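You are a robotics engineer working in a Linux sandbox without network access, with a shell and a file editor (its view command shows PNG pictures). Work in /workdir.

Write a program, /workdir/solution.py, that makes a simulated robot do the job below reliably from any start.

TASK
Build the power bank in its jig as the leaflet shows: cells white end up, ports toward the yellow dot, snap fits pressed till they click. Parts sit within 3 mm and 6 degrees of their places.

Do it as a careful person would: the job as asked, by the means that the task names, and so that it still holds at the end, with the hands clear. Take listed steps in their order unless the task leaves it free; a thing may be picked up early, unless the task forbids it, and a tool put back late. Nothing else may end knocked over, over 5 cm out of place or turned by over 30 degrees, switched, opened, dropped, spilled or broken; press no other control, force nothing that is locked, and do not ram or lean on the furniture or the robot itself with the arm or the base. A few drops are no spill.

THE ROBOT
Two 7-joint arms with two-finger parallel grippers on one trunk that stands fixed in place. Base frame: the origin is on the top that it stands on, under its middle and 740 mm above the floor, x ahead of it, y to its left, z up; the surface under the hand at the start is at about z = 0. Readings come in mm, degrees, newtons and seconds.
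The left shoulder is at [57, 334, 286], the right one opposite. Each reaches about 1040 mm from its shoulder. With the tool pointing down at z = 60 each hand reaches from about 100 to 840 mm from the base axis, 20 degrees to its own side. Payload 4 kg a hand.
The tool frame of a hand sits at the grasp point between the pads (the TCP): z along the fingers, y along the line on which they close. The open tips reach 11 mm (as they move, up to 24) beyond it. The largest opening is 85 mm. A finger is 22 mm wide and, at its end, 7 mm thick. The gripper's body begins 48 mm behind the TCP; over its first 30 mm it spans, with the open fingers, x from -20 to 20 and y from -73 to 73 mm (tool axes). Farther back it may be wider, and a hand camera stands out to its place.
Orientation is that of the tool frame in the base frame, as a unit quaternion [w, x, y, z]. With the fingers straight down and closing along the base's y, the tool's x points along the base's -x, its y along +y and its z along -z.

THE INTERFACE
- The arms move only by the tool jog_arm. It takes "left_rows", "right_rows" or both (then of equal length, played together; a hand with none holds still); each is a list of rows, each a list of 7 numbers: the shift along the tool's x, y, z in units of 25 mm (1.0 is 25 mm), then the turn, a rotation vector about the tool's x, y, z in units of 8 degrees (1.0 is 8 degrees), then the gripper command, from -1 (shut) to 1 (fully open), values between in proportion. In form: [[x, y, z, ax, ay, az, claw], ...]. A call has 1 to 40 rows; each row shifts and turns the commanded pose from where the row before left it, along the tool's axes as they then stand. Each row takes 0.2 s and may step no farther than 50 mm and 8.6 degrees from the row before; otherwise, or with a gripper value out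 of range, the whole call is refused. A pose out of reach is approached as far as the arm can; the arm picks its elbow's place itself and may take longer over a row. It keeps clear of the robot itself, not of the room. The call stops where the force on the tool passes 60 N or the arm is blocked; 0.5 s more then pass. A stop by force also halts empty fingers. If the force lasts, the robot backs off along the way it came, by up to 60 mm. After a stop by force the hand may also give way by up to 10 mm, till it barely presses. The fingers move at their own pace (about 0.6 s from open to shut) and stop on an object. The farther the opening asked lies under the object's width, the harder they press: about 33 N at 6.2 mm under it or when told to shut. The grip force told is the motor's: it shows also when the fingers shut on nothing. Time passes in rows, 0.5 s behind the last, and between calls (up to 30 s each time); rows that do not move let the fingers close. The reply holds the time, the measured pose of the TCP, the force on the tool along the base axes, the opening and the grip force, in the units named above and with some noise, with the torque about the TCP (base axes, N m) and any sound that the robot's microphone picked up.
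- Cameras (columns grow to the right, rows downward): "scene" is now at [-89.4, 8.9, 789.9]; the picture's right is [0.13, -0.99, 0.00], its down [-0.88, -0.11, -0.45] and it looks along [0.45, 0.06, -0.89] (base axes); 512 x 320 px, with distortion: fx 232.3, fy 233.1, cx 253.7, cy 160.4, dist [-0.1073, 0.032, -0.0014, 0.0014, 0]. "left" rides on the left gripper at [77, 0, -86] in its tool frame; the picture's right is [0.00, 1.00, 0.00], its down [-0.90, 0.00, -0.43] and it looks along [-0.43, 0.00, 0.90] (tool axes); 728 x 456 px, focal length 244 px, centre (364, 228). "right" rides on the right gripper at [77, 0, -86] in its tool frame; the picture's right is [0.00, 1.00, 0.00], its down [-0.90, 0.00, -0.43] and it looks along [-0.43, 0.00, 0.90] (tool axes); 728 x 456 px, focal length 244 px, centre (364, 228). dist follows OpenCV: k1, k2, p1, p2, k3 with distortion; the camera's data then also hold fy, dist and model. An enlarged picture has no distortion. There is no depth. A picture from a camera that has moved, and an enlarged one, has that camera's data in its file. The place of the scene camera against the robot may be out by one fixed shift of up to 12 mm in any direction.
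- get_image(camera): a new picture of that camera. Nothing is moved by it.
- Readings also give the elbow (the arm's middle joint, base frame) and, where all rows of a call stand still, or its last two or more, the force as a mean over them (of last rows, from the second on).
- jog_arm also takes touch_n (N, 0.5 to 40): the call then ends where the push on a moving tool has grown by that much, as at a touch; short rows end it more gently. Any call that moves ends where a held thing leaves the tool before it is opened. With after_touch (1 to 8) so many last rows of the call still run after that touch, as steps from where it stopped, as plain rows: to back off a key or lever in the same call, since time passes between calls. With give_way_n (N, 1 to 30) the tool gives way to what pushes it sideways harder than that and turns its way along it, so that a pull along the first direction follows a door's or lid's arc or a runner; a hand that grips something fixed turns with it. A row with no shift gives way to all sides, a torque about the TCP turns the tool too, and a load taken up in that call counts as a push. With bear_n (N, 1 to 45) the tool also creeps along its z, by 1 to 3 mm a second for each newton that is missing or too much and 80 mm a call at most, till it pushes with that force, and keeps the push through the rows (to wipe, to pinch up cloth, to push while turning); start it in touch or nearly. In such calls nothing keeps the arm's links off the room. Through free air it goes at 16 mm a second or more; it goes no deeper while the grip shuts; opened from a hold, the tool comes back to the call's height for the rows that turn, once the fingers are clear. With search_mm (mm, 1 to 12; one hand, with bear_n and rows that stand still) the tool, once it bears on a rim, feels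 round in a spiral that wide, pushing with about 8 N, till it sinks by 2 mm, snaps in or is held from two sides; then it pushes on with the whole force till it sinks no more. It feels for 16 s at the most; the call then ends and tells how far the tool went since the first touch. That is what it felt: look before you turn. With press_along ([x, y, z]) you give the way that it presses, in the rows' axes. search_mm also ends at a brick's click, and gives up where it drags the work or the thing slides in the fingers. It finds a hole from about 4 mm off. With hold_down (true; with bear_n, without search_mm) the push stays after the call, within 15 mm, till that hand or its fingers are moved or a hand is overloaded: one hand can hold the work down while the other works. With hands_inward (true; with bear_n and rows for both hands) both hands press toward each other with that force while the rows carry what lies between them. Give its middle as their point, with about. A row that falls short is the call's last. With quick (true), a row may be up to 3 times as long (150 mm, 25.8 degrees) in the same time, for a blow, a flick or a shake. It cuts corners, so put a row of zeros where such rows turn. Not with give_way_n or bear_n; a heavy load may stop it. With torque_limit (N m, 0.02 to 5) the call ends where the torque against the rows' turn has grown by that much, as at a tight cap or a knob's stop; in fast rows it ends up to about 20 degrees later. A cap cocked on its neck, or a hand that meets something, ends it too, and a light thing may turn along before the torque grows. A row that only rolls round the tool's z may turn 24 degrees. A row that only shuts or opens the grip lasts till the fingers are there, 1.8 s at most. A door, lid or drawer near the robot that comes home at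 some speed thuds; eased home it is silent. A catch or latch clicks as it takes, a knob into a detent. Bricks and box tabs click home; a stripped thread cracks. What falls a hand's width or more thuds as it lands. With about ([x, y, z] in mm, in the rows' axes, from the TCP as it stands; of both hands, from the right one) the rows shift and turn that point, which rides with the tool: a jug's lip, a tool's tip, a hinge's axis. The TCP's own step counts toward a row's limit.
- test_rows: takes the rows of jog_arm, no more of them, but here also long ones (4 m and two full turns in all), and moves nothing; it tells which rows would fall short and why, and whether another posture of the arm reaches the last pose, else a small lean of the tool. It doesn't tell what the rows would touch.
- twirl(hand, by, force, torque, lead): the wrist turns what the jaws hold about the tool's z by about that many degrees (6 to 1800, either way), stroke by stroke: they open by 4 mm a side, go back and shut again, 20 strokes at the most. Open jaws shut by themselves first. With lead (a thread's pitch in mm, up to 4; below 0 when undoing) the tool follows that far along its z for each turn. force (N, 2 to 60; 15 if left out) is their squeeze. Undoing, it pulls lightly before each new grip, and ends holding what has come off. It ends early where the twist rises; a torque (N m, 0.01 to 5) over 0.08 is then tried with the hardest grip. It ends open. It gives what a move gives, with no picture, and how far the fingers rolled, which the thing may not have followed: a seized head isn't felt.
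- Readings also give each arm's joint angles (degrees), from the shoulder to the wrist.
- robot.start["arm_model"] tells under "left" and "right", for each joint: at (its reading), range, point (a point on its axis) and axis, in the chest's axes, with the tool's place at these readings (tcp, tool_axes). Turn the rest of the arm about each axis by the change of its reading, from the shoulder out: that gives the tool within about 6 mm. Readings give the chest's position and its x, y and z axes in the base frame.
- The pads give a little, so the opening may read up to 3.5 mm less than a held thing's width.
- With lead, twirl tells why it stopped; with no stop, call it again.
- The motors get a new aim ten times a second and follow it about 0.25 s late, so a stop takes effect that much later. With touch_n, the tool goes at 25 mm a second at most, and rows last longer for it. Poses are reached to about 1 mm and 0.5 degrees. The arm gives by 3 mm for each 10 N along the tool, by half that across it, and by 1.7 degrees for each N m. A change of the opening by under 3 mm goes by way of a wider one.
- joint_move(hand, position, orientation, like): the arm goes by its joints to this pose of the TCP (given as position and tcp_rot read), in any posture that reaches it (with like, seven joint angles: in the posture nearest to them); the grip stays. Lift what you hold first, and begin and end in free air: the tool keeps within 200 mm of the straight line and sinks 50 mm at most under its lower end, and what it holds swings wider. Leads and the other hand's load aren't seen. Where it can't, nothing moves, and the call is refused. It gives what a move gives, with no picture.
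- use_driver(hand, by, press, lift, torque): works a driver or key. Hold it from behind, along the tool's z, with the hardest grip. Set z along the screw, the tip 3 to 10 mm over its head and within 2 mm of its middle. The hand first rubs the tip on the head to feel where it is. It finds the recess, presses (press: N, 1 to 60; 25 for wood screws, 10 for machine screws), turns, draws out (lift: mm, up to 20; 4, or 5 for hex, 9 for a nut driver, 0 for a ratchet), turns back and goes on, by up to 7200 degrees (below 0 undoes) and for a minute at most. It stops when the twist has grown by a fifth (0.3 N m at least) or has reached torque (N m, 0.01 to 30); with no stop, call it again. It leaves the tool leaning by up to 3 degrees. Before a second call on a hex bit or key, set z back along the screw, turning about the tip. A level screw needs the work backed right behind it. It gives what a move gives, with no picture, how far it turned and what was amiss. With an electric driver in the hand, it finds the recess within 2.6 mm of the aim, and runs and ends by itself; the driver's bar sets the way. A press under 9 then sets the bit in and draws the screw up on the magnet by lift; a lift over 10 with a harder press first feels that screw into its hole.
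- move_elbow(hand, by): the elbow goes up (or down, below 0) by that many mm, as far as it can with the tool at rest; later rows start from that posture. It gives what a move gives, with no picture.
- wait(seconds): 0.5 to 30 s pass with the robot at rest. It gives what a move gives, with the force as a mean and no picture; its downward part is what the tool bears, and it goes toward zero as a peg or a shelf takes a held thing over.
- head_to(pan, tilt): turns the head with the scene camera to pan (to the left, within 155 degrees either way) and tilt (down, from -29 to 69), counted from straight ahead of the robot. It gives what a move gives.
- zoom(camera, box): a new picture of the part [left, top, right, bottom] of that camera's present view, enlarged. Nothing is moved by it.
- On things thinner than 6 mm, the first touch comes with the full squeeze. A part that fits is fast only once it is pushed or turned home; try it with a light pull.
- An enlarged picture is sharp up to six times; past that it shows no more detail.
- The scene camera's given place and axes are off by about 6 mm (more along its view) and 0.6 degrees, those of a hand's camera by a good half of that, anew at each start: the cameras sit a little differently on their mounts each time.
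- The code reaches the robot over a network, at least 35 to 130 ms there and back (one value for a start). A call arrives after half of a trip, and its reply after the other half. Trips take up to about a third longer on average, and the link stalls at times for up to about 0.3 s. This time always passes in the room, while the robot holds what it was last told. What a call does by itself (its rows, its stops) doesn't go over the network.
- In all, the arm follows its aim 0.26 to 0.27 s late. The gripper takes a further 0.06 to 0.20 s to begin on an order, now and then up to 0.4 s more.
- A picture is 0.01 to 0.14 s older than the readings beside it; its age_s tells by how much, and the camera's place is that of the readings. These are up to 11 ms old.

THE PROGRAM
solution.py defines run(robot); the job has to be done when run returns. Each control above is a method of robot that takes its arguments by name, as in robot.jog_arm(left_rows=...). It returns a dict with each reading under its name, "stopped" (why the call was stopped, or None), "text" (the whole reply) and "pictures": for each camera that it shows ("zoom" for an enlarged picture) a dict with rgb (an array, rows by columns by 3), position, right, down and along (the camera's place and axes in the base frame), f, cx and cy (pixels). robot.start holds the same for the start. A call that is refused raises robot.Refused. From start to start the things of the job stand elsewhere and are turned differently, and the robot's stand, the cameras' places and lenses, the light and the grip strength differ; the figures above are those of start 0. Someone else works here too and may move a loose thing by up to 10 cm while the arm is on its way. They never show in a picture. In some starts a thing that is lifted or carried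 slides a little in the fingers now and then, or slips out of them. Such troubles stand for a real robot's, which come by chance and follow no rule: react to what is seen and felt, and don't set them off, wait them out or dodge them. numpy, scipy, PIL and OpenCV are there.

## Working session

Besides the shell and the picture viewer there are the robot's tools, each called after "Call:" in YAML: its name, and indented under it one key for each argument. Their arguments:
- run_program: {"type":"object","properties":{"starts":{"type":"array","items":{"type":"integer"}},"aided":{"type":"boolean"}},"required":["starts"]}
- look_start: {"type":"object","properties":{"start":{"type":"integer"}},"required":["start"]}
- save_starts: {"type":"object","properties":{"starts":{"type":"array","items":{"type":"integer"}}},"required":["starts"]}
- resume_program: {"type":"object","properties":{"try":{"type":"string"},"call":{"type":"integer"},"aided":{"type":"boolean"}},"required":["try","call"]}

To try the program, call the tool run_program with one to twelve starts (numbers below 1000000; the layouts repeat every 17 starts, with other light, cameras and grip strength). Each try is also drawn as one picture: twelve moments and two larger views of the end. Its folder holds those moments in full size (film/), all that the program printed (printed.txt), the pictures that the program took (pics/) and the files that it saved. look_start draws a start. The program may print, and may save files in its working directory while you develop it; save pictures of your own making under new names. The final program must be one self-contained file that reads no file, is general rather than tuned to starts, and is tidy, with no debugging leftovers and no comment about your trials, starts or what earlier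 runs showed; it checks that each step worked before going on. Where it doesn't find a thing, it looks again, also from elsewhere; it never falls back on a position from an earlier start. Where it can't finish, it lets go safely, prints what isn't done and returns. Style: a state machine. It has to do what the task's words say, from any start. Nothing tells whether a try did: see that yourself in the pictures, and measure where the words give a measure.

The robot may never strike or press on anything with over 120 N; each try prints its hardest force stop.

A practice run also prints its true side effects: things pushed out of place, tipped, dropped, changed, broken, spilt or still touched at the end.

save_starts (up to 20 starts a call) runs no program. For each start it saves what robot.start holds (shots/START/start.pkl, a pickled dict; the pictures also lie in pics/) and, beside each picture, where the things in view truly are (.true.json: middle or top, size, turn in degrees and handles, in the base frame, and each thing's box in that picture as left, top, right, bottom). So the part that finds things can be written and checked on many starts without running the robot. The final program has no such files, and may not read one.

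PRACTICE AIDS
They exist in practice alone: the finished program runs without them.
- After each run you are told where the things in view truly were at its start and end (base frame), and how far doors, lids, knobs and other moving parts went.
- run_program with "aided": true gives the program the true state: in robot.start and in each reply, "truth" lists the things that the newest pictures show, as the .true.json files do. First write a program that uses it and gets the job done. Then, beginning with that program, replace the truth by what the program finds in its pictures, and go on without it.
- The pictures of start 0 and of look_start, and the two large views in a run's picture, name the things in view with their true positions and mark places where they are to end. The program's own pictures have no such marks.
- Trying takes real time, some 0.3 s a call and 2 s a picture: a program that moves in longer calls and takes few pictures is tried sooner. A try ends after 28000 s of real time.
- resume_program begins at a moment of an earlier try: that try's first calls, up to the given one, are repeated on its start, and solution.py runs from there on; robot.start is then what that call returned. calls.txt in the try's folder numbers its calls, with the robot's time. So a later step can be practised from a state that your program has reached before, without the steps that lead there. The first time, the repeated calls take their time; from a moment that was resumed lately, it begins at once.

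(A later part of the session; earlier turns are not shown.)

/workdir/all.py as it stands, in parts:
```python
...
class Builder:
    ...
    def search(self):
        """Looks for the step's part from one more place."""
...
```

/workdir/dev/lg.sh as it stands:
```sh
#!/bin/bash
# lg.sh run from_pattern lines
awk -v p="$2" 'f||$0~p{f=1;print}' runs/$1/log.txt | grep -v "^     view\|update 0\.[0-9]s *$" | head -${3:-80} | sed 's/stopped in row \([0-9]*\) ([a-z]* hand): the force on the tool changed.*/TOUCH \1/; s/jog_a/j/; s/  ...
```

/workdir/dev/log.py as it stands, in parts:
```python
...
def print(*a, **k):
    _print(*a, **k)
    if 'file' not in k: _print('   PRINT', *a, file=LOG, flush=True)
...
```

```bash
cd /workdir && cat runs/019_start35/printed.txt | head -30; dev/lg.sh 019_start35 "^CHOOSE cell" 230 190 | grep -v "update\|^ [+-] " | cut -c1-170
```

```text
INSERT: the cell stops 14.5 mm short of its seat
INSERT: the left arm fell short by 12 mm and 1 degrees
the left arm fell short by 12 mm and 1 degrees
INSERT: the left arm fell short by 13 mm and 1 degrees
the left arm fell short by 13 mm and 1 degrees
Not built in: red cell holder, charge board, torch reflector, sleeve, top cap, torch lens, button, dust stopper, dust stopper.
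CHOOSE cell@-51 t=226
 #123 232.2 l j n=18 [533.7 305.1 179.6] w 30.6 F [ 0.3 0.5 -0.3] ('E', [267.0, 353.0, 653.0], [-5.0, 30.0, -12.0, 92.0, 6.0, 59.0, -1.0])
 grasp left cell [540. 350. 33.] yaw 60.0 s 0.80 tool [540. 350. 66.33] yaw -188 lean -0 open 30 w 18.3 detours 0 cost -12
EXAMINE cell@-51 t=232
 #126 235.2 l j n=3 [540.1 350.6 129.7] w 30.6 F [0.1 0.6 0.2] 
 measure case 14 cell [540. 350. 33.] yaw 60.0 s 0.80 -> cell [541.2 348.7 33. ] yaw 60.0 s 0.93 0.9s
 grasp left cell [541.2 348.7 33. ] yaw 60.0 s 0.93 tool [541.21 348.67 66.33] yaw -188 lean -0 open 30 w 18.3 detours 0 cost -60
TAKE cell@-51 t=236
 #129 238.3 l j n=1 [541.4 349.2 129.9] w 30.6 F [-0.9 -0.6 -0.3] 
 #130 239.3 l j n=2 [542.4 350. 97.9] w 30.6 F [0.1 0. 0.8] 
 #131 240.1 l joint n=0 [541.3 348.8 96.9] w 30.6 F [-0.3 0. 0. ] 
 #132 242.9 l j n=11 {'t': 5} [541.1 348.6 65.5] w 30.6 F [-0.5 -0.3 -0.1] 
 #133 244.3 l j n=2 [541. 348.4 65.4] w 18.4 F [-0.1 0.4 0.2] 
 #134 245.7 l j n=4 [541.6 348. 90.7] w 18.4 F [-0.2 0.7 -0.6] 
CARRY cell@-51 t=246
 #136 250.1 l j n=18 [337.5 -22.4 168.1] w 18.4 F [ 0.7 -0.3 0. ] ('E', [256.0, 235.0, 645.0], [28.0, 32.0, -35.0, 98.0, 21.0, 57.0, 19.0])
 truly off [-0.03 -0.17 -0.5 ] from grip [ 0.02 -0.19 -0.2 ] tilt 1
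 held case 15 cell moved [ 0.09 -0.02 0.3 ] [-0. -0.15 -0. ] support 0.94 n 145 1.1s
 goal [380. -21.05 27. ] tool z 92.80
INSERT cell@-51 t=251
 #139 254.0 l j n=5 [380.4 -22.6 115.6] w 18.4 F [-0.2 0.5 0.9] 
 #140 254.8 l joint n=0 [379.6 -21. 115.9] w 18.4 F [-0.2 0.4 -0.8] 
 #141 259.3 l j n=19 {'t': 3} [380. -21.3 92.7] w 18.4 F [ 0.1 -0.4 -0.8] TOUCH 19
 #142 260.5 l j n=2 [380. -21.3 92.7] w 27.0 F [ 0.3 0.4 -0.4] 
 #143 262.3 l j n=6 [379.4 -21. 157.5] w 27.0 F [0.2 0.4 0.1] 
INSPECT cell@-51 t=262
ADVANCE cell@-51 t=263
CHOOSE cell@-31 t=263
 #147 267.2 l j n=11 [444.2 234.2 182. ] w 29.9 F [ 0.2 -0.3 -0.2] ('E', [208.0, 331.0, 680.0], [1.0, 21.0, -16.0, 106.0, 7.0, 53.0, 2.0])
 grasp left cell [461.2 274.7 33. ] lvl 0.0 s 0.76 tool [461.23 274.75 66.33] yaw -202 lean -0 open 30 w 18.3 detours 0 cost -3
EXAMINE cell@-31 t=267
 #150 269.9 l j n=3 [460.1 274.8 130.4] w 29.9 F [ 0.1 0. -0.1] 
 measure case 17 cell [461.2 274.7 33. ] lvl 0.0 s 0.76 -> cell [460.2 271.5 36.6] lvl 3.6 s 0.93 0.7s
 grasp left cell [460.2 271.5 36.6] lvl 3.6 s 0.93 tool [460.22 271.53 69.94] yaw -202 lean -0 open 30 w 18.3 detours 0 cost -53
TAKE cell@-31 t=271
 #153 272.7 l j n=1 [459.9 271.4 134.5] w 29.9 F [ 0.3 0.2 -0.3] 
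 #154 273.7 l j n=2 [459.2 271.3 101.5] w 29.9 F [-0.2 -0.8 -0.2] 
 #155 274.6 l joint n=0 [460. 271.4 101. ] w 29.9 F [-0.1 -0.1 0. ] 
 #156 277.4 l j n=11 {'t': 5} [460.2 270.6 69.9] w 29.9 F [0.4 0.4 0.4] 
 #157 278.6 l j n=2 [460.3 270.9 69.9] w 18.3 F [-0.1 1. 0. ] 
 #158 280.0 l j n=4 [460. 271.4 94.1] w 18.3 F [ 0.4 -0.7 -0.1] 
CARRY cell@-31 t=280
 #160 283.4 l j n=13 [339.1 -2. 170.5] w 18.3 F [ 0.2 -0.1 -1.7] ('E', [246.0, 245.0, 649.0], [27.0, 30.0, -34.0, 100.0, 20.0, 56.0, 22.0])
 truly off [-0.62 0.37 -0.8 ] from grip [-0.31 0.35 -0.69] tilt 0
 held case 18 cell moved [ 0.33 -0.01 0.11] [ 0. -0.04 -0. ] support 0.99 n 144 1.3s
 goal [379.98 -0.65 27. ] tool z 93.40
INSERT cell@-31 t=284
 #163 287.2 l j n=5 [379.4 -1. 116.6] w 18.3 F [ 0.4 0.1 -0.1] 
 #164 292.0 l j n=19 {'t': 3} [380.1 -1.1 93. ] w 18.3 F [ 0.3 -0.4 -0.1] TOUCH 19
 #165 293.2 l j n=2 [380.1 -1.1 92.9] w 26.6 F [0.5 0.2 0.7] 
 #166 295.0 l j n=6 [380.5 -1. 157.6] w 26.6 F [-1. 0.3 0. ] 
INSPECT cell@-31 t=295
ADVANCE cell@-31 t=296
CHOOSE cell@-10 t=296
 #170 299.7 l j n=9 [431.2 175.5 178.3] w 29.8 F [-0.2 -0.3 -0.1] ('E', [221.0, 316.0, 676.0], [7.0, 23.0, -21.0, 106.0, 10.0, 53.0, 13.0])
 grasp left cell [463.2 207.8 33. ] lvl 0.0 s 0.72 tool [463.17 207.78 66.34] yaw -225 lean -0 open 30 w 18.3 detours 0 cost -2
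EXAMINE cell@-10 t=300
 #173 303.7 l j n=3 [462.7 208. 128.6] w 29.8 F [ 0.7 0.7 -0.4] 
 measure case 20 cell [463.2 207.8 33. ] lvl 0.0 s 0.72 -> cell [460. 205.4 36.1] lvl 3.1 s 0.91 0.6s
 grasp left cell [460. 205.4 36.1] lvl 3.1 s 0.91 tool [460.01 205.44 69.43] yaw -225 lean -0 open 30 w 18.3 detours 0 cost -53
TAKE cell@-10 t=305
 #176 306.5 l j n=1 [458.6 204.8 131.8] w 29.8 F [-0.9 -0.1 -0.7] 
 #177 307.5 l j n=2 [459.7 204.8 100.7] w 29.8 F [0.4 0.1 0. ] 
 #178 310.3 l j n=11 {'t': 5} [460.4 205.2 69.3] w 29.8 F [0.2 0.4 0.4] 
 #179 311.7 l j n=2 [460.4 205.3 69.2] w 17.9 F [-0.4 -0.1 -0.7] 
 #180 313.1 l j n=4 [460.4 205. 93.1] w 17.9 F [-0.5 0.9 -0.3] 
CARRY cell@-10 t=313
 #182 316.1 l j n=11 [338.4 19.2 171.2] w 17.9 F [-1. -0.5 -1.1] ('E', [236.0, 256.0, 660.0], [25.0, 28.0, -33.0, 103.0, 18.0, 55.0, 24.0])
 truly off [ 0.19 0.56 -0.48] from grip [ 0.02 0.56 -0.91] tilt 0
 held case 21 cell moved [-0.17 0. -0.42] [0. 0.02 0. ] support 0.97 n 136 0.9s
 goal [379.95 19.75 27. ] tool z 92.78
INSERT cell@-10 t=317
 #185 319.9 l j n=5 [379.4 18.2 114.5] w 17.9 F [-1. 0.3 -1.3] 
 #186 320.7 l joint n=0 [379.5 19.2 116. ] w 17.9 F [-0.1 0.6 0.3] 
 #187 325.3 l j n=19 {'t': 3} [380. 19.1 92.2] w 17.9 F [-0.3 0.7 0.3] TOUCH 19
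 #188 326.5 l j n=2 [380. 19.1 92.2] w 26.9 F [ 0. 0.6 -0.1] 
 #189 328.3 l j n=6 [379.4 19.2 157.6] w 26.9 F [ 0.7 0.6 -0.2] 
INSPECT cell@-10 t=328
ADVANCE cell@-10 t=329
CHOOSE cell@10 t=329
 #193 332.7 l j n=7 [263.7 108.1 181.2] w 29.9 F [ 0.2 -0.3 0.2] ('E', [138.0, 310.0, 699.0], [20.0, 12.0, -31.0, 122.0, 8.0, 48.0, 11.0])
 grasp left cell [307. 126.1 33. ] lvl 0.0 s 0.79 tool [307.02 126.09 66.33] yaw -248 lean -0 open 30 w 18.3 detours 0 cost 3
EXAMINE cell@10 t=333
 #196 337.5 l j n=3 [306.5 126.2 130.8] w 29.9 F [0.3 0.8 0.8] 
 measure case 23 cell [307. 126.1 33. ] lvl 0.0 s 0.79 -> cell [307.9 125.2 33. ] lvl 0.0 s 0.92 1.0s
 grasp left cell [307.9 125.2 33. ] lvl 0.0 s 0.92 tool [307.93 125.21 66.33] yaw -248 lean -0 open 30 w 18.3 detours 0 cost -44
TAKE cell@10 t=339
 #199 340.9 l j n=1 [307.8 124.9 130.9] w 29.9 F [ 0.3 -0.2 -0.7] 
 #200 341.9 l j n=2 [307.5 126. 97.7] w 29.9 F [-0.4 0.1 -0.1] 
 #201 342.8 l joint n=0 [307.6 124.9 96.6] w 29.9 F [-0.5 -0.3 -0.5] 
 #202 345.6 l j n=11 {'t': 5} [308. 125.8 65.6] w 29.9 F [ 0.7 0.4 -0.1] 
 #203 347.0 l j n=2 [308. 125.6 65.8] w 18.5 F [0.3 0.3 0.1] 
 #204 348.2 l j n=3 [308.2 125.9 91. ] w 18.0 F [-0.2 -0.1 -0.4] 
CARRY cell@10 t=348
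 #206 350.1 l j n=6 [336. 40. 170.8] w 18.0 F [-0.5 0.5 -0.5] 
 truly off [-1.6 -0.65 12.83] from grip [-1.49 -0.74 20.4 ] tilt 1
 held case 24 cell moved [ 3.66 -0.09 7.83] [ -0. -12.3 -0. ] support 0.77 n 151 1.0s
 goal [379.93 40.15 27. ] tool z 99.11
INSERT cell@10 t=351
 #209 353.7 l j n=4 [379.3 50.1 122.9] w 18.0 F [ 1.8 0.4 -0.6] 
 #210 354.6 l joint n=0 [380. 49.2 121.8] w 18.0 F [-0.1 1.7 -0.9] 
 #211 356.4 l j n=19 {'t': 3} [379.8 49.1 116.7] w 18.0 F [-0.2 -0.3 -1.8] TOUCH 6
 #212 359.6 l j n=13 {'bear_n': 7} [379.9 47.1 113.5] w 18.0 F [ 0. -0.4 6.3] 
 #213 360.4 l joint n=0 [379.9 47.1 113.6] w 18.0 F [-0.2 0.1 0.4] 
 PRINT INSERT: the cell stops 14.5 mm short of its seat
 #214 361.6 l j n=3 [379.2 47.4 143.1] w 18.0 F [-0.8 0.7 0.2] 
CARRY cell@10 t=362
 #216 363.1 l j n=4 [337. 49.3 176.3] w 18.0 F [-0.6 -0.1 -1.1] 
 truly off [ 6.37 -0.62 1.3 ] from grip [-5.94 -0.67 13.34] tilt 3
 held case 25 cell moved [-8.47 -0.05 12.24] [-0. -9.11 0. ] support 0.85 n 171 0.9s
 goal [379.93 40.15 27. ] tool z 112.86
INSERT cell@10 t=364
 #219 366.6 l j n=4 [380.8 48.8 135.7] w 18.0 F [-0.3 -0.5 -0.6] HEARD pop 
 #220 367.5 l joint n=0 [380. 48.6 135.5] w 18.0 F [ 0.9 0.7 -1.2] 
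 #221 371.9 l j n=19 {'t': 3} [380.4 48.8 110.8] w 18.0 F [ 0.5 0.5 -0.9] 
 #222 373.1 l j n=2 [380.4 48.8 110.8] w 27.7 F [ 0.8 0.2 -1. ] 
 #223 374.9 l j n=6 [379.3 49.8 175.7] w 27.7 F [ 0.4 0. -0.5] 
INSPECT cell@10 t=375
ADVANCE cell@10 t=376
CHOOSE cell@31 t=376
 #227 381.4 l j n=18 [339.6 469.1 364. ] w 32.4 F [ 1.3 -0.6 0.5] ('E', [58.0, 336.0, 707.0], [-61.0, 1.0, -34.0, 95.0, 0.0, 84.0, 117.0])
 #229 387.9 r j n=26 [295.4 264.5 177.1] w 30.0 F [0.6 0.1 0.1] ('E', [205.0, -29.0, 543.0], [65.0, 52.0, -8.0, 48.0, 7.0, 80.0, 18.0])
 grasp right cell [252.1 264.8 33. ] lvl 0.0 s 0.88 tool [252.09 264.85 66.34] yaw -90 lean -0 open 30 w 18.3 detours 0 cost 22
EXAMINE cell@31 t=388
 #232 390.8 r j n=3 [250.7 263.7 127.1] w 30.0 F [-0.6 -0.9 0. ] 
 #233 391.6 r joint n=0 [252.4 264.8 130.3] w 30.0 F [ 0.5 0. -0.3] 
 measure case 27 cell [252.1 264.8 33. ] lvl 0.0 s 0.88 -> cell [253.3 265.2 33. ] lvl 0.0 s 0.95 0.9s
 grasp right cell [253.3 265.2 33. ] lvl 0.0 s 0.95 tool [253.28 265.22 66.34] yaw -90 lean -0 open 30 w 18.3 detours 0 cost -47
TAKE cell@31 t=393
 #236 394.7 r j n=1 [253.5 265.5 130.3] w 30.0 F [ 0. -0.5 -0.1] 
 #237 395.7 r j n=2 [254.6 264.4 97.6] w 30.0 F [0.1 0.3 1.3] 
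 #238 396.6 r joint n=0 [253. 264.9 97.5] w 30.0 F [-0.8 0.3 -1. ] 
 #239 399.4 r j n=11 {'t': 5} [253.3 264.9 66.4] w 30.0 F [-0.8 0.5 0.1] 
 #240 400.8 r j n=2 [253.1 264.8 66.5] w 18.4 F [-0.2 -0.8 0.6] 
 #241 402.2 r j n=4 [253.1 264.9 90.3] w 18.4 F [-0.5 -0.2 -0.4] 
CARRY cell@31 t=402
 #243 405.1 r j n=11 [337.5 59.2 171.3] w 18.4 F [ 0. -0.4 -1.1] ('E', [214.0, -177.0, 648.0], [47.0, 31.0, -11.0, 92.0, 7.0, 58.0, 29.0])
 truly off [-0.36 0.54 -0.41] from grip [-0.16 0.48 -0.2 ] tilt 0
 held case 28 cell moved [ 0.25 -0.05 0.21] [-0. -0.17 -0. ] support 0.97 n 144 0.9s
 goal [379.9 60.55 27. ] tool z 93.61
INSERT cell@31 t=406
 #246 408.8 r j n=5 [380.6 59.1 117.3] w 18.4 F [ 0.1 -0.1 -0.7] 
 #247 409.7 r joint n=0 [380. 59.9 116.8] w 18.4 F [-0.1 0.1 -1.1] 
 #248 414.1 r j n=19 {'t': 3} [380.5 60.4 92. ] w 18.4 F [ 0.4 0.2 -0.7] 
 #249 415.3 r j n=2 [380.4 60.3 91.9] w 26.8 F [-0.4 -0.8 -0.2] 
 #250 417.1 r j n=6 [379.3 60.2 155.9] w 26.8 F [-0.3 0.6 -0.3] 
INSPECT cell@31 t=417
ADVANCE cell@31 t=418
CHOOSE cell@51 t=418
 #254 424.2 r j n=20 [ 342.1 -405.8 363.5] w 31.8 F [0.1 0.1 0.3] ('E', [37.0, -336.0, 705.0], [-7.0, -3.0, 8.0, 99.0, 0.0, 84.0, 105.0])
 #256 431.5 l j n=32 [597.9 290.8 182. ] w 30.7 F [0.7 0.4 0.1] ('E', [314.0, 335.0, 623.0], [0.0, 37.0, -7.0, 77.0, 4.0, 66.0, -97.0])
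 grasp left cell [552.5 283.9 33. ] lvl 0.0 s 0.87 tool [552.49 290.87 66.34] yaw -90 lean -0 open 30 w 18.3 detours 0 cost 88
EXAMINE cell@51 t=432
 #259 434.2 l j n=3 [552.7 292.4 131.4] w 30.7 F [-0.5 0.5 0.4] 
 measure case 30 cell [552.5 283.9 33. ] lvl 0.0 s 0.87 -> cell [552.4 283.7 33. ] lvl 0.0 s 0.93 2.1s
 grasp left cell [552.4 283.7 33. ] lvl 0.0 s 0.93 tool [552.43 290.69 66.34] yaw -90 lean -0 open 30 w 18.3 detours 0 cost 19
TAKE cell@51 t=435
 #262 437.7 l j n=1 [553. 292.4 131.3] w 30.7 F [-0.1 0.1 -0.1] 
 #263 438.7 l j n=2 [553. 291. 97.1] w 30.7 F [ 0.4 -0.1 -1.7] 
 #264 441.5 l j n=11 {'t': 5} [553.1 291.3 67. ] w 30.7 F [ 0.8 -0.5 0.1] 
 #265 442.9 l j n=2 [553.2 291.3 67. ] w 18.4 F [0.2 0. 0.1] 
 #266 444.3 l j n=4 [553.1 291.7 90.7] w 18.0 F [ 0. -0.3 0.2] 
CARRY cell@51 t=444
 #268 448.5 l j n=17 [339.7 89.1 171.6] w 18.0 F [ 0.2 0. -1.1] ('E', [183.0, 268.0, 684.0], [29.0, 19.0, -14.0, 112.0, 6.0, 50.0, -137.0])
 truly off [-2.35 -0.18 2.54] from grip [-0.65 -0.73 15.61] tilt 1
 held case 31 cell moved [ 2.21 -0.55 13.3 ] [ 0. -1.63 0. ] support 0.88 n 155 0.8s
 goal [379.88 80.95 27. ] tool z 107.23
INSERT cell@51 t=450
 #271 452.0 l j n=4 [380.9 85.9 130.4] w 18.0 F [-1. -0.3 -0.2] 
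 #272 456.4 l j n=19 {'t': 3} [381.1 87.7 106.1] w 18.0 F [0. 0.8 0.3] 
 #273 457.6 l j n=2 [381.1 87.7 106.1] w 27.3 F [-0.5 0.5 -0.2] 
 #274 459.4 l j n=6 [379.1 88. 170.4] w 27.3 F [0.5 0.3 2.2] 
INSPECT cell@51 t=459
 #278 462.7 l j n=5 [426.2 82. 212.4] w 31.9 F [ 0.1 0.3 -0.1] 
 #279 463.6 l joint n=0 [424.8 80.1 213.5] w 31.9 F [-1.4 0.8 -0.3] 
 #283 466.6 l j n=5 [379.7 81.2 163.1] w 31.9 F [-0.4 -0.4 0.4] 
 measure case 32 cell [379.9 80.9 60. ] yaw 0.1 tilt 0.0 lvl 27.0 s 1.00 -> cell [380.2 83.3 64.4] yaw 0.1 tilt 0.0 lvl 31.4 s 0.40 2.3s
SEARCH cell@51 t=468
 #287 476.4 l j n=29 [379.1 120.8 230.2] w 31.9 F [ 0.3 0. -0.2] ('E', [240.0, 370.0, 664.0], [-11.0, 26.0, -62.0, 103.0, 25.0, 66.0, 31.0])
 #288 478.6 l move_ n=0 [378.4 121.3 229.5] w 31.9 F [0. 0. 0.1] ('E', [174.0, 307.0, 690.0], [15.0, 16.0, -22.0, 104.0, 7.0, 61.0, 50.0])
CHOOSE cell@51 t=480
 #292 486.4 l j n=9 [215.3 55.1 133.1] w 29.8 F [0.4 0.1 0.5] ('E', [170.0, 248.0, 683.0], [39.0, 19.0, -26.0, 124.0, 13.0, 40.0, 18.0])
 grasp left cell [260.8 51.9 9.1] yaw 87.0 tilt 90.0 lvl 0.0 s 0.62 tool [260.85 51.87 25.04] yaw 87 lean -0 open 30 w 18.3 detours 2 cost 414
EXAMINE cell@51 t=486
 #295 489.5 l j n=3 [261.3 52.4 82.8] w 29.8 F [ 0.8 0.3 -0.2] 
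 measure case 35 cell [259.6 50.6 9.1] yaw 87.0 tilt 90.0 lvl 0.0 s 0.64 -> cell [259.9 51.7 9.1] yaw 0.0 tilt 90.0 lvl 0.0 s 0.70 1.6s
 measure case 36 charge board [224.5 21.2 6.5] yaw 165.0 s 0.97 -> charge board [224. 17.6 6.5] yaw 162.1 s 0.95 2.8s
 grasp left cell [259.9 51.7 9.1] yaw 0.0 tilt 90.0 lvl 0.0 s 0.80 tool [259.94 51.73 25.04] yaw 87 lean -0 open 30 w 18.3 detours 2 cost 363
TAKE cell@51 t=491
 #298 496.0 l j n=1 [259.7 51.2 83.2] w 29.8 F [0.6 0. 0.5] 
 #299 497.0 l j n=2 [259.4 50.8 49.5] w 29.8 F [ 0.4 -0.5 0. ] 
 #300 497.8 l joint n=0 [260.3 51.7 49.5] w 29.8 F [ 0.1 0.1 -0.2] 
 #301 500.2 l j n=9 {'t': 5} [260.6 51. 24.9] w 29.8 F [ 0. 0.3 -0.6] 
 #302 501.6 l j n=2 [260.6 50.9 25. ] w 18.2 F [-0.2 -0.1 0. ] 
 #303 503.1 l j n=4 [259.8 51.8 49.2] w 18.2 F [-0.1 -0.3 -0.5] 
CARRY cell@51 t=503
 #306 509.7 l j n=23 [564.3 349.3 60.5] w 18.2 F [-0.6 -0.3 -0.4] ('E', [343.0, 361.0, 594.0], [-5.0, 43.0, -5.0, 93.0, 5.0, 44.0, 32.0])
 truly off [-0.91 0.14 0.2 ] from grip [-0.74 0.06 0.58] tilt 90
 held case 37 cell moved [ 0.17 -0.09 0.38] [-0. 0.36 0. ] support 0.99 n 105 0.8s
 goal [592.61 331.93 9.15] tool z 25.15
SET_DOWN cell@51 t=511
 #309 512.7 l j n=2 [564.7 349.1 29.8] w 18.2 F [-0.4 0.3 -1. ] 
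 #310 513.5 l joint n=0 [565.6 349.7 29.1] w 18.2 F [ 0.7 0.1 -0.9] 
 #311 515.4 l j n=8 {'t': 2} [565.6 349.5 25.1] w 18.2 F [ 0.5 0.6 -0.6] TOUCH 6
 #312 516.6 l j n=2 [565.6 349.5 25.1] w 27.5 F [-0.1 0.1 -0.3] 
 #313 518.2 l j n=5 [564.8 349.9 70.1] w 27.5 F [-0.4 0.1 0.4] 
CHOOSE cell@51 t=518
 #315 521.2 l j n=11 [449.1 372.9 86.3] w 30.1 F [0. 0.2 0. ] ('E', [99.0, 704.0, 474.0], [-83.0, 64.0, -60.0, 141.0, -7.0, -16.0, 90.0])
 #316 525.2 l move_ n=0 [449.1 372.8 86.4] w 30.1 F [ 0. 0. -0.1] ('E', [227.0, 567.0, 590.0], [-54.0, 44.0, -16.0, 142.0, 68.0, -41.0, 11.0])
 grasp left cell [565. 350. 9.1] yaw 0.0 tilt 90.0 lvl 0.0 s 0.80 tool [537.9 367.74 24.77] yaw -213 lean 50 open 30 w 18.3 detours 1 cost 204
EXAMINE cell@51 t=525
 #319 527.9 l j n=3 [508.3 388.1 55.4] w 30.1 F [0.8 0.3 0.3] 
 measure case 39 cell [565. 350. 9.1] yaw 0.0 tilt 90.0 lvl 0.0 s 0.80 -> cell [565.2 350.1 9.1] yaw 0.0 tilt 90.0 lvl 0.0 s 0.84 1.6s
 grasp left cell [565.2 350.1 9.1] yaw 0.0 tilt 90.0 lvl 0.0 s 0.84 tool [538.19 367.88 24.77] yaw -213 lean 50 open 30 w 18.3 detours 1 cost 162
TAKE cell@51 t=529
 #322 531.6 l j n=1 [507.9 388.6 55.7] w 30.1 F [-0.3 0.7 -0.9] 
 #323 532.6 l j n=2 [528.3 375.5 34.6] w 30.1 F [-0.4 0.1 0.1] 
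 #324 533.5 l joint n=0 [527.9 374.5 34.9] w 30.1 F [ 1.1 -0.2 -0.4] 
 #325 535.3 l j n=6 {'t': 5} [537.6 367.3 24.7] w 30.1 F [ 0.4 0. -1.3] 
 #326 536.5 l j n=2 [537.5 367.4 24.6] w 18.2 F [ 0.3 0. -0.1] 
```

View /workdir/runs/019_start35/film.png

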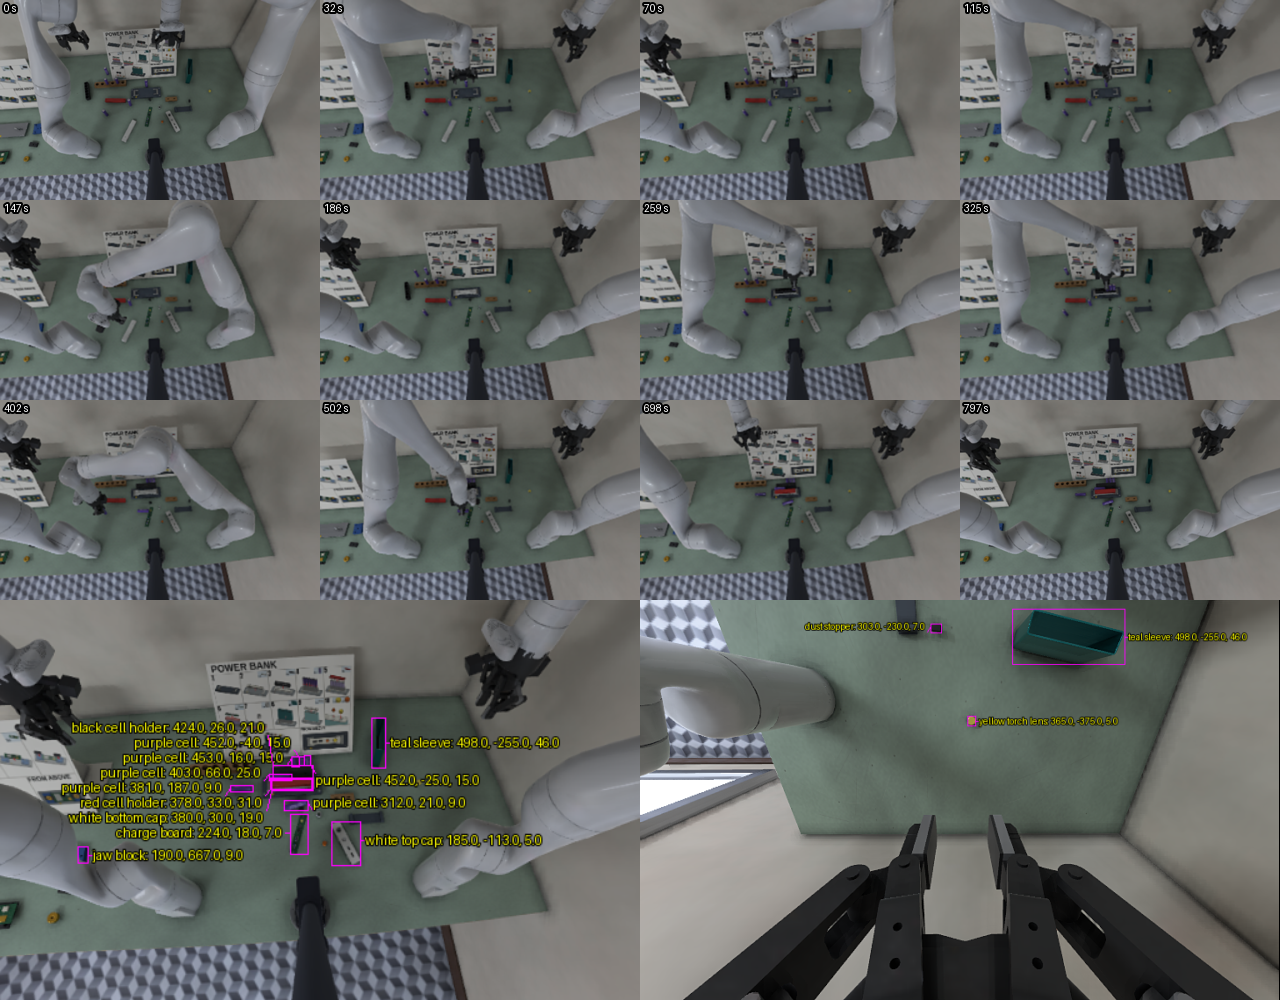

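```bash
cd /workdir && python3 - <<'E'
import re,glob
for f in sorted(glob.glob('runs/01[89]_start*/log.txt')):
    L=open(f).read().split('\n')
    for i,l in enumerate(L):
        m=re.search(r'truly off \[(.*?)\] from grip \[(.*?)\] tilt (\S+)',l)
        if m:
            a=[float(x) for x in m[1].split()];b=[float(x) for x in m[2].split()]
            if max(map(abs,b))>1.8 or max(map(abs,a))>1.5:
                j=i+1
                while 'held case' not in L[j]: j+=1
                print(f[5:16],a,b,'tilt',m[3],re.sub(' +',' ',L[j])[:110])
E
for r in 36 38 40; do echo == $r; grep -n "left the tool\|left the fingers" -B9 runs/019_start$r/log.txt | grep -v "view\|update" | sed 's/  */ /g' | cut -c1-170; done
```

```text
019_start35 [0.84, 0.83, -1.62] [-0.81, 0.69, 12.6] tilt 1  held case 6 cell moved [-1.64 -0.14 14.22] [-0. -0.02 -0. ] support 0.82 n 166 1.1s
019_start35 [-1.6, -0.65, 12.83] [-1.49, -0.74, 20.4] tilt 1  held case 24 cell moved [ 3.66 -0.09 7.83] [ -0. -12.3 -0. ] support 0.77 n 151 1.0s
019_start35 [6.37, -0.62, 1.3] [-5.94, -0.67, 13.34] tilt 3  held case 25 cell moved [-8.47 -0.05 12.24] [-0. -9.11 0. ] support 0.85 n 171 0.9s
019_start35 [-2.35, -0.18, 2.54] [-0.65, -0.73, 15.61] tilt 1  held case 31 cell moved [ 2.21 -0.55 13.3 ] [ 0. -1.63 0. ] support 0.88 n 155 0.8s
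019_start35 [6.0, 0.53, -17.3] [-0.52, 0.45, -26.1] tilt 1  held case 44 cell moved [-4.66 -0.07 -8.65] [ 0. -6.14 0. ] support 0.69 n 128 1.5s
019_start35 [16.07, 0.13, -8.51] [9.2, 0.14, -24.26] tilt 5  held case 45 cell moved [ -5.23 0.01 -14.11] [ 0. -12.01 -0. ] support 0.65 n 104 1.0s
019_start36 [-0.15, -0.12, -0.42] [-0.16, 0.14, 3.4] tilt 0  held case 9 black cell holder moved [-0. 0.26 3.82] [ 0. -0.02 0.1 ] support 0.91 n 421 3.6s
019_start38 [0.57, -0.12, -1.51] [0.22, -0.2, -0.1] tilt 0  held case 6 bottom cap moved [-0.35 -0.08 1.41] [0. 0.13 0.05] support 0.96 n 253 1.3s
019_start38 [-0.77, 0.53, -0.82] [-1.18, 0.37, 2.7] tilt 0  held case 9 black cell holder moved [-0.39 -0.16 3.52] [-0. -0.29 -0.11] support 0.94 n 392 2.5s
019_start40 [7.22, 0.45, 6.0] [0.79, 0.33, 0.3] tilt 1  held case 40 sleeve moved [-2.63 -0.14 -5.4 ] [-0.02 -8.6 -0.36] support 0.88 n 135 1.8s
019_start40 [1.93, -0.11, 1.0] [3.41, -0.25, 3.88] tilt 2  held case 41 sleeve moved [ 3.06 -0.15 3.47] [-0. -4.65 -0.07] support 0.97 n 138 1.0s
== 36
333- #243 413.8 r jog_a n=2 [166.8 312.5 82.4] w 30.3 F [ 0.6 0.7 -0.2] 
334- #244 414.6 r joint n=0 [166.9 312.1 83.5] w 30.3 F [-0.6 -0.2 0.4] 
335- #245 416.9 r jog_a n=8 {'touch_n': 5} [161.6 326.6 65.9] w 30.3 F [ 0.9 -1.1 -0.2] 
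336- #246 418.4 r jog_a n=2 [161.8 326.6 66.2] w 18.4 F [0.3 0. 0.9] 
337- #247 419.8 r jog_a n=4 [161.1 327.2 90.1] w 18.4 F [-0.3 -0.3 -0.5] 
338-CARRY cell@51 t=420 real=674 cpu=71
339- #250 423.4 r jog_a n=6 [198.2 304. 102.9] w 0.1 F [ 0.6 -0.3 -0.6] HEARD thud 
341- held case 29 cell moved [-0.06 -0.03 -0.05] [-0. 0.02 0. ] support 0.03 n 67 0.5s
342: PRINT CARRY: the cell left the fingers
== 38
610- measure case 49 button [ 418.3 -357. 4.5] yaw 0.0 tilt 0.0 lvl 0.0 s 0.92 -> button [ 418.5 -356.6 4.5] yaw 0.0 tilt 0.0 lvl 0.0 s 0.93 0.6s
611- grasp right button [ 418.5 -356.6 4.5] yaw 0.0 tilt 0.0 lvl 0.0 s 0.93 tool [ 418.53 -356.63 29.2 ] yaw -158 lean -0 open 24 w 11.9 detours 0 cost -48
612-TAKE button@-8 t=737 real=1246 cpu=109
613- #460 739.0 r jog_a n=1 [ 417.9 -356.4 74. ] w 23.9 F [ 0.3 -0.4 -0.1] 
614- #461 740.1 r jog_a n=2 [ 418.8 -356.4 40.4] w 23.9 F [ 0.1 -0.5 -0.3] 
615- #462 741.7 r jog_a n=5 {'touch_n': 5} [ 418.2 -356.8 28.9] w 23.9 F [-0.7 0. 0.1] 
616- #463 743.2 r jog_a n=2 [ 418.2 -356.8 28.9] w 11.9 F [ 0.2 -0.4 -1. ] 
617- #464 744.6 r jog_a n=4 [ 418.8 -356.9 53.9] w 11.9 F [ 1. -0.4 0. ] 
618-CARRY button@-8 t=745 real=1256 cpu=109
619: #466 749.1 r jog_a n=22 [ 286.6 -147.1 153.5] w 0.3 F [0.3 0.8 0.3] HEARD thud stopped in row 18 (right hand): the held thing left the tool; the commanded pose is no
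620: PRINT CARRY: stopped in row 18 (right hand): the held thing left the tool; the commanded pose is now the measured one
--
678- grasp right dust stopper [ 415. -468.9 7. ] yaw 60.6 tilt 0.0 lvl 0.0 s 0.87 tool [ 414.98 -468.89 31.4 ] yaw -119 lean -0 open 21 w 9.1 detours 0 cost -41
679-TAKE dust stopper@42 t=811 real=1358 cpu=114
680- #513 812.8 r jog_a n=1 [ 414.8 -468.9 77.3] w 20.7 F [-0.1 0.3 0.7] 
681- #514 813.9 r jog_a n=2 [ 415.6 -469.9 43.9] w 20.7 F [-0.4 -0.4 0.9] 
682- #515 814.8 r joint n=0 [ 414.4 -468.2 45.3] w 20.7 F [-0.2 0.3 -0.2] 
683- #516 816.4 r jog_a n=5 {'touch_n': 5} [ 415. -468.4 30.5] w 20.7 F [ 0.3 0.1 -0.2] 
684- #517 817.9 r jog_a n=2 [ 415.1 -468.4 30.6] w 9.3 F [ 0.2 -0.3 0.5] 
685- #518 819.1 r jog_a n=3 [ 415.4 -469.4 55.6] w 9.3 F [-0.5 -0.6 0. ] 
686-CARRY dust stopper@42 t=819 real=1368 cpu=114
687: #520 826.2 r jog_a n=27 [379.9 -25.6 163.8] w 0.0 F [-0.2 -0.4 0.5] HEARD thud stopped in row 27 (right hand): the held thing left the tool; the commanded pose is no
688: PRINT CARRY: stopped in row 27 (right hand): the held thing left the tool; the commanded pose is now the measured one
--
736- grasp right dust stopper [ 565.1 -350.1 7. ] yaw 28.9 tilt 0.0 lvl 0.0 s 0.86 tool [ 565.09 -350.11 31.4 ] yaw -151 lean -0 open 21 w 9.1 detours 0 cost -30
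737-TAKE dust stopper@42 t=871 real=1455 cpu=122
738- #557 872.7 r jog_a n=1 [ 563.2 -349.5 77.7] w 20.7 F [-0.7 0.6 0.1] 
739- #558 873.7 r jog_a n=2 [ 564.3 -348.8 44. ] w 20.7 F [-0.5 0.1 0.1] 
740- #559 874.6 r joint n=0 [ 565.1 -350.1 45.6] w 20.7 F [-0.8 -0.4 0.1] 
741- #560 876.2 r jog_a n=5 {'touch_n': 5} [ 564.9 -349.6 30.8] w 20.7 F [-0.2 -0.1 -0.7] 
742- #561 877.6 r jog_a n=2 [ 564.9 -349.6 31. ] w 9.3 F [ 0.2 -0.4 0.1] 
743- #562 879.1 r jog_a n=4 [ 565.9 -349.9 55.9] w 9.3 F [ 0.4 1.2 -0.2] 
744-CARRY dust stopper@42 t=879 real=1465 cpu=122
745: #564 882.5 r jog_a n=17 [ 438.1 -128.7 159.8] w 0.0 F [-1. 0.1 1. ] HEARD thud stopped in row 14 (right hand): the held thing left the tool; the commanded pose is no
746: PRINT CARRY: stopped in row 14 (right hand): the held thing left the tool; the commanded pose is now the measured one
== 40
564- measure case 48 top cap [ 332.4 -427. 5. ] yaw -76.7 tilt 0.0 lvl 0.0 s 0.90 -> top cap [ 332.5 -427.1 5. ] yaw -76.8 tilt 0.0 lvl 0.0 s 0.90 3.6s
565- grasp right top cap [ 332.5 -427.1 5. ] yaw -76.8 tilt 0.0 lvl 0.0 s 0.90 tool [ 332.5 -427.13 27.8 ] yaw -257 lean -0 open 40 w 27.9 detours 0 cost -31
566-TAKE top cap@0 t=662 real=1179 cpu=108
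567- #413 666.5 r jog_a n=1 [ 332.2 -427.2 72.7] w 40.1 F [ 0.1 -0.3 1.3] 
568- #414 667.4 r jog_a n=2 [ 332.8 -427.6 40.7] w 40.1 F [ 0.8 -0.8 0.2] 
569- #415 669.0 r jog_a n=5 {'touch_n': 5} [ 332.7 -427.5 27.9] w 40.1 F [ 0. -0.2 0. ] 
570- #416 670.4 r jog_a n=2 [ 332.8 -427.5 27.8] w 27.7 F [-0.1 -1.2 0.8] 
571- #417 671.6 r jog_a n=3 [ 332.3 -428.2 52.5] w 27.7 F [ 0.1 -0.8 -0.5] 
572-CARRY top cap@0 t=672 real=1191 cpu=108
573: #419 678.1 r jog_a n=34 [ 275.9 -156.2 147.1] w 0.0 F [ 0.6 0.5 -0.2] HEARD thud stopped in row 29 (right hand): the held thing left the tool; the commanded pose is 
574: PRINT CARRY: stopped in row 29 (right hand): the held thing left the tool; the commanded pose is now the measured one
```

```bash
cd /workdir && dev/lg.sh 019_start35 "#326 " 95 190 | grep -v "update\|^ [+-] \|joint n=0" | sed "s/ ('E'.*//" | cut -c1-150
```

```text
 #326 536.5 l j n=2 [537.5 367.4 24.6] w 18.2 F [ 0.3 0. -0.1] 
 #327 537.7 l j n=3 [537.5 367.4 47.7] w 18.2 F [ 0.1 0. -1. ] 
CARRY cell@51 t=538
 #330 545.1 l j n=24 [539.7 316.2 100.4] w 18.2 F [0.5 0.6 0.7]
 #331 546.9 l move_ n=0 [539.4 315.7 100.2] w 18.2 F [ 0.1 -0.3 0. ]
 truly off [-0.64 -0.34 0.66] from grip [-0.04 -0.5 0.57] tilt 0
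 held case 40 cell moved [ 0.41 -0.16 0.01] [ 0. 0.57 -0. ] support 0.88 n 145 1.0s
 goal [540. 300. 0.] tool z 65.73
SET_DOWN cell@51 t=548
 #334 550.1 l j n=2 [539.6 315.8 69.6] w 18.2 F [ 0.3 1.2 -1.3] 
 #335 552.1 l j n=9 {'t': 2} [540.7 315.2 65.9] w 18.2 F [-0.3 0.3 0.6] TOUCH 7
 #336 553.3 l j n=2 [540.7 315.2 65.8] w 27.0 F [0.2 1.1 0.6] 
 #337 554.9 l j n=5 [540.4 345.1 100.5] w 27.0 F [0. 0.3 0.2] 
CHOOSE cell@51 t=555
 #339 561.5 l j n=27 [494.8 300.5 180.3] w 30.1 F [-0.5 0.1 1.2]
 #340 563.8 l move_ n=0 [494.8 300.4 180.6] w 30.1 F [0. 0.3 0.7]
 grasp left cell [540. 300. 33.] yaw -90.0 s 0.80 tool [540. 300. 66.34] yaw 90 lean -0 open 30 w 18.3 detours 0 cost -6
EXAMINE cell@51 t=564
 #343 566.6 l j n=3 [538.6 301.2 129.4] w 30.1 F [-0.5 0.4 -0.5] 
 measure case 42 cell [540. 300. 33.] yaw -90.0 s 0.80 -> cell [540.9 298.8 33. ] lvl 0.0 s 0.94 0.9s
 grasp left cell [540.9 298.8 33. ] lvl 0.0 s 0.94 tool [540.85 298.85 66.34] yaw 90 lean -0 open 30 w 18.3 detours 0 cost -54
TAKE cell@51 t=568
 #346 569.6 l j n=1 [539.8 300. 129.5] w 30.1 F [-0.9 0.4 -1.4] 
 #347 570.6 l j n=2 [540.2 299.2 97.5] w 30.1 F [0.4 0.4 0.4] 
 #348 573.5 l j n=11 {'t': 5} [541. 298.4 66.1] w 30.1 F [-0.6 0.8 0.5] 
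 #349 574.9 l j n=2 [540.9 298.7 65.8] w 18.0 F [0. 0.3 0.5] 
 #350 576.3 l j n=4 [541.6 298.9 89.9] w 18.0 F [ 0.5 -0.8 -1.2] 
CARRY cell@51 t=576
 #352 579.6 l j n=13 [339.7 81. 169.5] w 18.0 F [-0.2 0. 0.3]
 truly off [ 0.46 -0.05 -1.09] from grip [ 0.41 -0.1 -0.8 ] tilt 0
 held case 43 cell moved [-0.06 -0.05 0.29] [-0. 0.01 0. ] support 0.96 n 139 1.0s
 goal [379.88 80.95 27. ] tool z 93.39
INSERT cell@51 t=581
 #355 583.4 l j n=5 [383.5 78.3 127.7] w 18.0 F [ 0.6 -0.5 22. ] HEARD pop 
 PRINT INSERT: the left arm fell short by 12 mm and 1 degrees
 #356 584.6 l j n=3 [380.2 80.3 146.1] w 18.0 F [-0.8 -0.2 -0.7] HEARD snap 
 PRINT the left arm fell short by 12 mm and 1 degrees
CARRY cell@51 t=585
 #358 586.4 l j n=5 [338.2 79.9 169. ] w 18.0 F [-0.1 0.1 -0.5] 
 truly off [ 6. 0.53 -17.3 ] from grip [ -0.52 0.45 -26.1 ] tilt 1
 held case 44 cell moved [-4.66 -0.07 -8.65] [ 0. -6.14 0. ] support 0.69 n 128 1.5s
 goal [379.88 80.95 27. ] tool z 85.20
INSERT cell@51 t=588
 #361 590.3 l j n=5 [384.5 74.3 120.1] w 18.0 F [ 1. -1.6 23.1] 
 PRINT INSERT: the left arm fell short by 13 mm and 1 degrees
 #362 591.5 l j n=3 [379.3 76.9 138.2] w 18.0 F [-0.4 -0.4 -0.6] 
 PRINT the left arm fell short by 13 mm and 1 degrees
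CARRY cell@51 t=592
 #364 598.5 l j n=30 [339.1 84.7 162.1] w 18.0 F [-1.1 0.5 -0.5]
 truly off [16.07 0.13 -8.51] from grip [ 9.2 0.14 -24.26] tilt 5
 held case 45 cell moved [ -5.23 0.01 -14.11] [ 0. -12.01 -0. ] support 0.65 n 104 1.0s
 goal [379.88 80.95 27. ] tool z 72.72
INSERT cell@51 t=600
 #367 602.3 l j n=5 [381.8 90.3 95. ] w 18.0 F [-0.1 0.1 0.3] 
 #369 607.6 l j n=19 {'t': 3} [379.8 91.3 73. ] w 18.0 F [ 0. 0.4 -0.3] 
 #370 608.8 l j n=2 [379.8 91.4 72.7] w 26.8 F [-0.1 -0.2 -0.3] 
 #371 610.6 l j n=6 [380.5 91.5 134.6] w 26.8 F [ 0. -0.2 0. ] 
INSPECT cell@51 t=611
ADVANCE cell@51 t=612
CHOOSE red cell holder@0 t=612
 #375 619.1 l j n=30 [296.7 220.6 132.9] w 34.8 F [-0.3 -0.8 1. ]
 grasp left red cell holder [341. 216.5 9.2] yaw 85.5 s 0.98 tool [341.02 216.49 26.1 ] yaw 86 lean -0 open 35 w 23.0 detours 0 cost -1
EXAMINE red cell holder@0 t=619
 #378 622.0 l j n=3 [340.1 216.7 81.4] w 34.8 F [-0.1 -0.5 -0.2] 
 measure case 47 red cell holder [341. 216.5 9.2] yaw 85.5 s 0.98 -> red cell holder [341.4 216.8 9.2] yaw 84.8 s 0.96 1.8s
 grasp left red cell holder [341.4 216.8 9.2] yaw 84.8 s 0.96 tool [341.44 216.76 26.1 ] yaw 85 lean -0 open 35 w 23.0 detours 0 cost -40
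TAKE red cell holder@0 t=623
 #381 625.8 l j n=1 [340.7 216.9 82. ] w 34.8 F [ 0. -0.8 0.1] 
 #382 626.8 l j n=2 [339.4 217. 49.5] w 34.8 F [-0.2 0.4 0.2] 
 #384 629.9 l j n=8 {'t': 5} [341.1 217. 25.9] w 34.8 F [0. 0.4 0.4] 
 #385 631.1 l j n=2 [341. 217. 25.9] w 23.5 F [-0.1 0.2 -0.2] 
 #386 632.5 l j n=4 [342.3 217.3 51. ] w 23.5 F [ 0.9 0.2 -0.6] 
CARRY red cell holder@0 t=632
 #388 636.2 l j n=14 [380.7 30.4 133.9] w 23.5 F [ 0.4 -1. 0.2]
 truly off [-0.81 0.55 -0.51] from grip [-0.7 0.53 0.25] tilt 0
 held case 48 red cell holder moved [ 0.11 -0.02 0.76] [ 0. -0.19 -0.55] support 0.92 n 131 0.9s
 goal [379.94 29.95 83.1 ] tool z 109.76
INSERT red cell holder@0 t=637
 #391 639.4 l j n=2 [380.3 30.4 122.4] w 23.5 F [ 0.7 -0.4 -0.6] 
 #392 642.4 l j n=12 {'t': 3} [380.7 30.6 109. ] w 23.5 F [-0.4 -0.4 0.1] 
 #393 643.6 l j n=2 [380.7 30.6 109. ] w 32.1 F [ 0.2 -0.6 -0.8] 
 #394 644.6 l j n=2 [380.2 29.3 131.7] w 32.1 F [-0.5 0.1 0.4] 
PRESS red cell holder@0 t=645
 #395 645.8 l j n=2 [380.3 30.2 131.7] w 0.1 F [-0.3 -0.6 -0.1] 
 #396 646.6 l j n=1 [379.8 29.7 127.5] w 0.1 F [ 0.6 -0.9 0.2] 
 #397 648.6 l j n=7 {'t': 2} [379.8 29.8 118.9] w 0.1 F [0.4 0.3 0. ] 
 #398 649.4 l j n=1 [379.7 30.1 130.2] w 0.1 F [-0.2 -0.9 -0.4] 
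 press home z 120.90 []
INSPECT red cell holder@0 t=649
 #400 651.8 l j n=6 [334. 28.8 223.1] w 36.9 F [-0.7 -0.5 -0.4] 
 #404 654.7 l j n=5 [380. 30.1 172.8] w 36.9 F [ 0. 0.4 -0.1] 
 measure case 49 red cell holder [379.9 29.9 92.4] yaw 90.1 tilt 0.0 lvl 83.1 s 1.00 -> red cell holder [392.9 20.3 115.7] yaw 62.8 tilt 8.7 lvl 97.1 
SEARCH red cell holder@0 t=656
```

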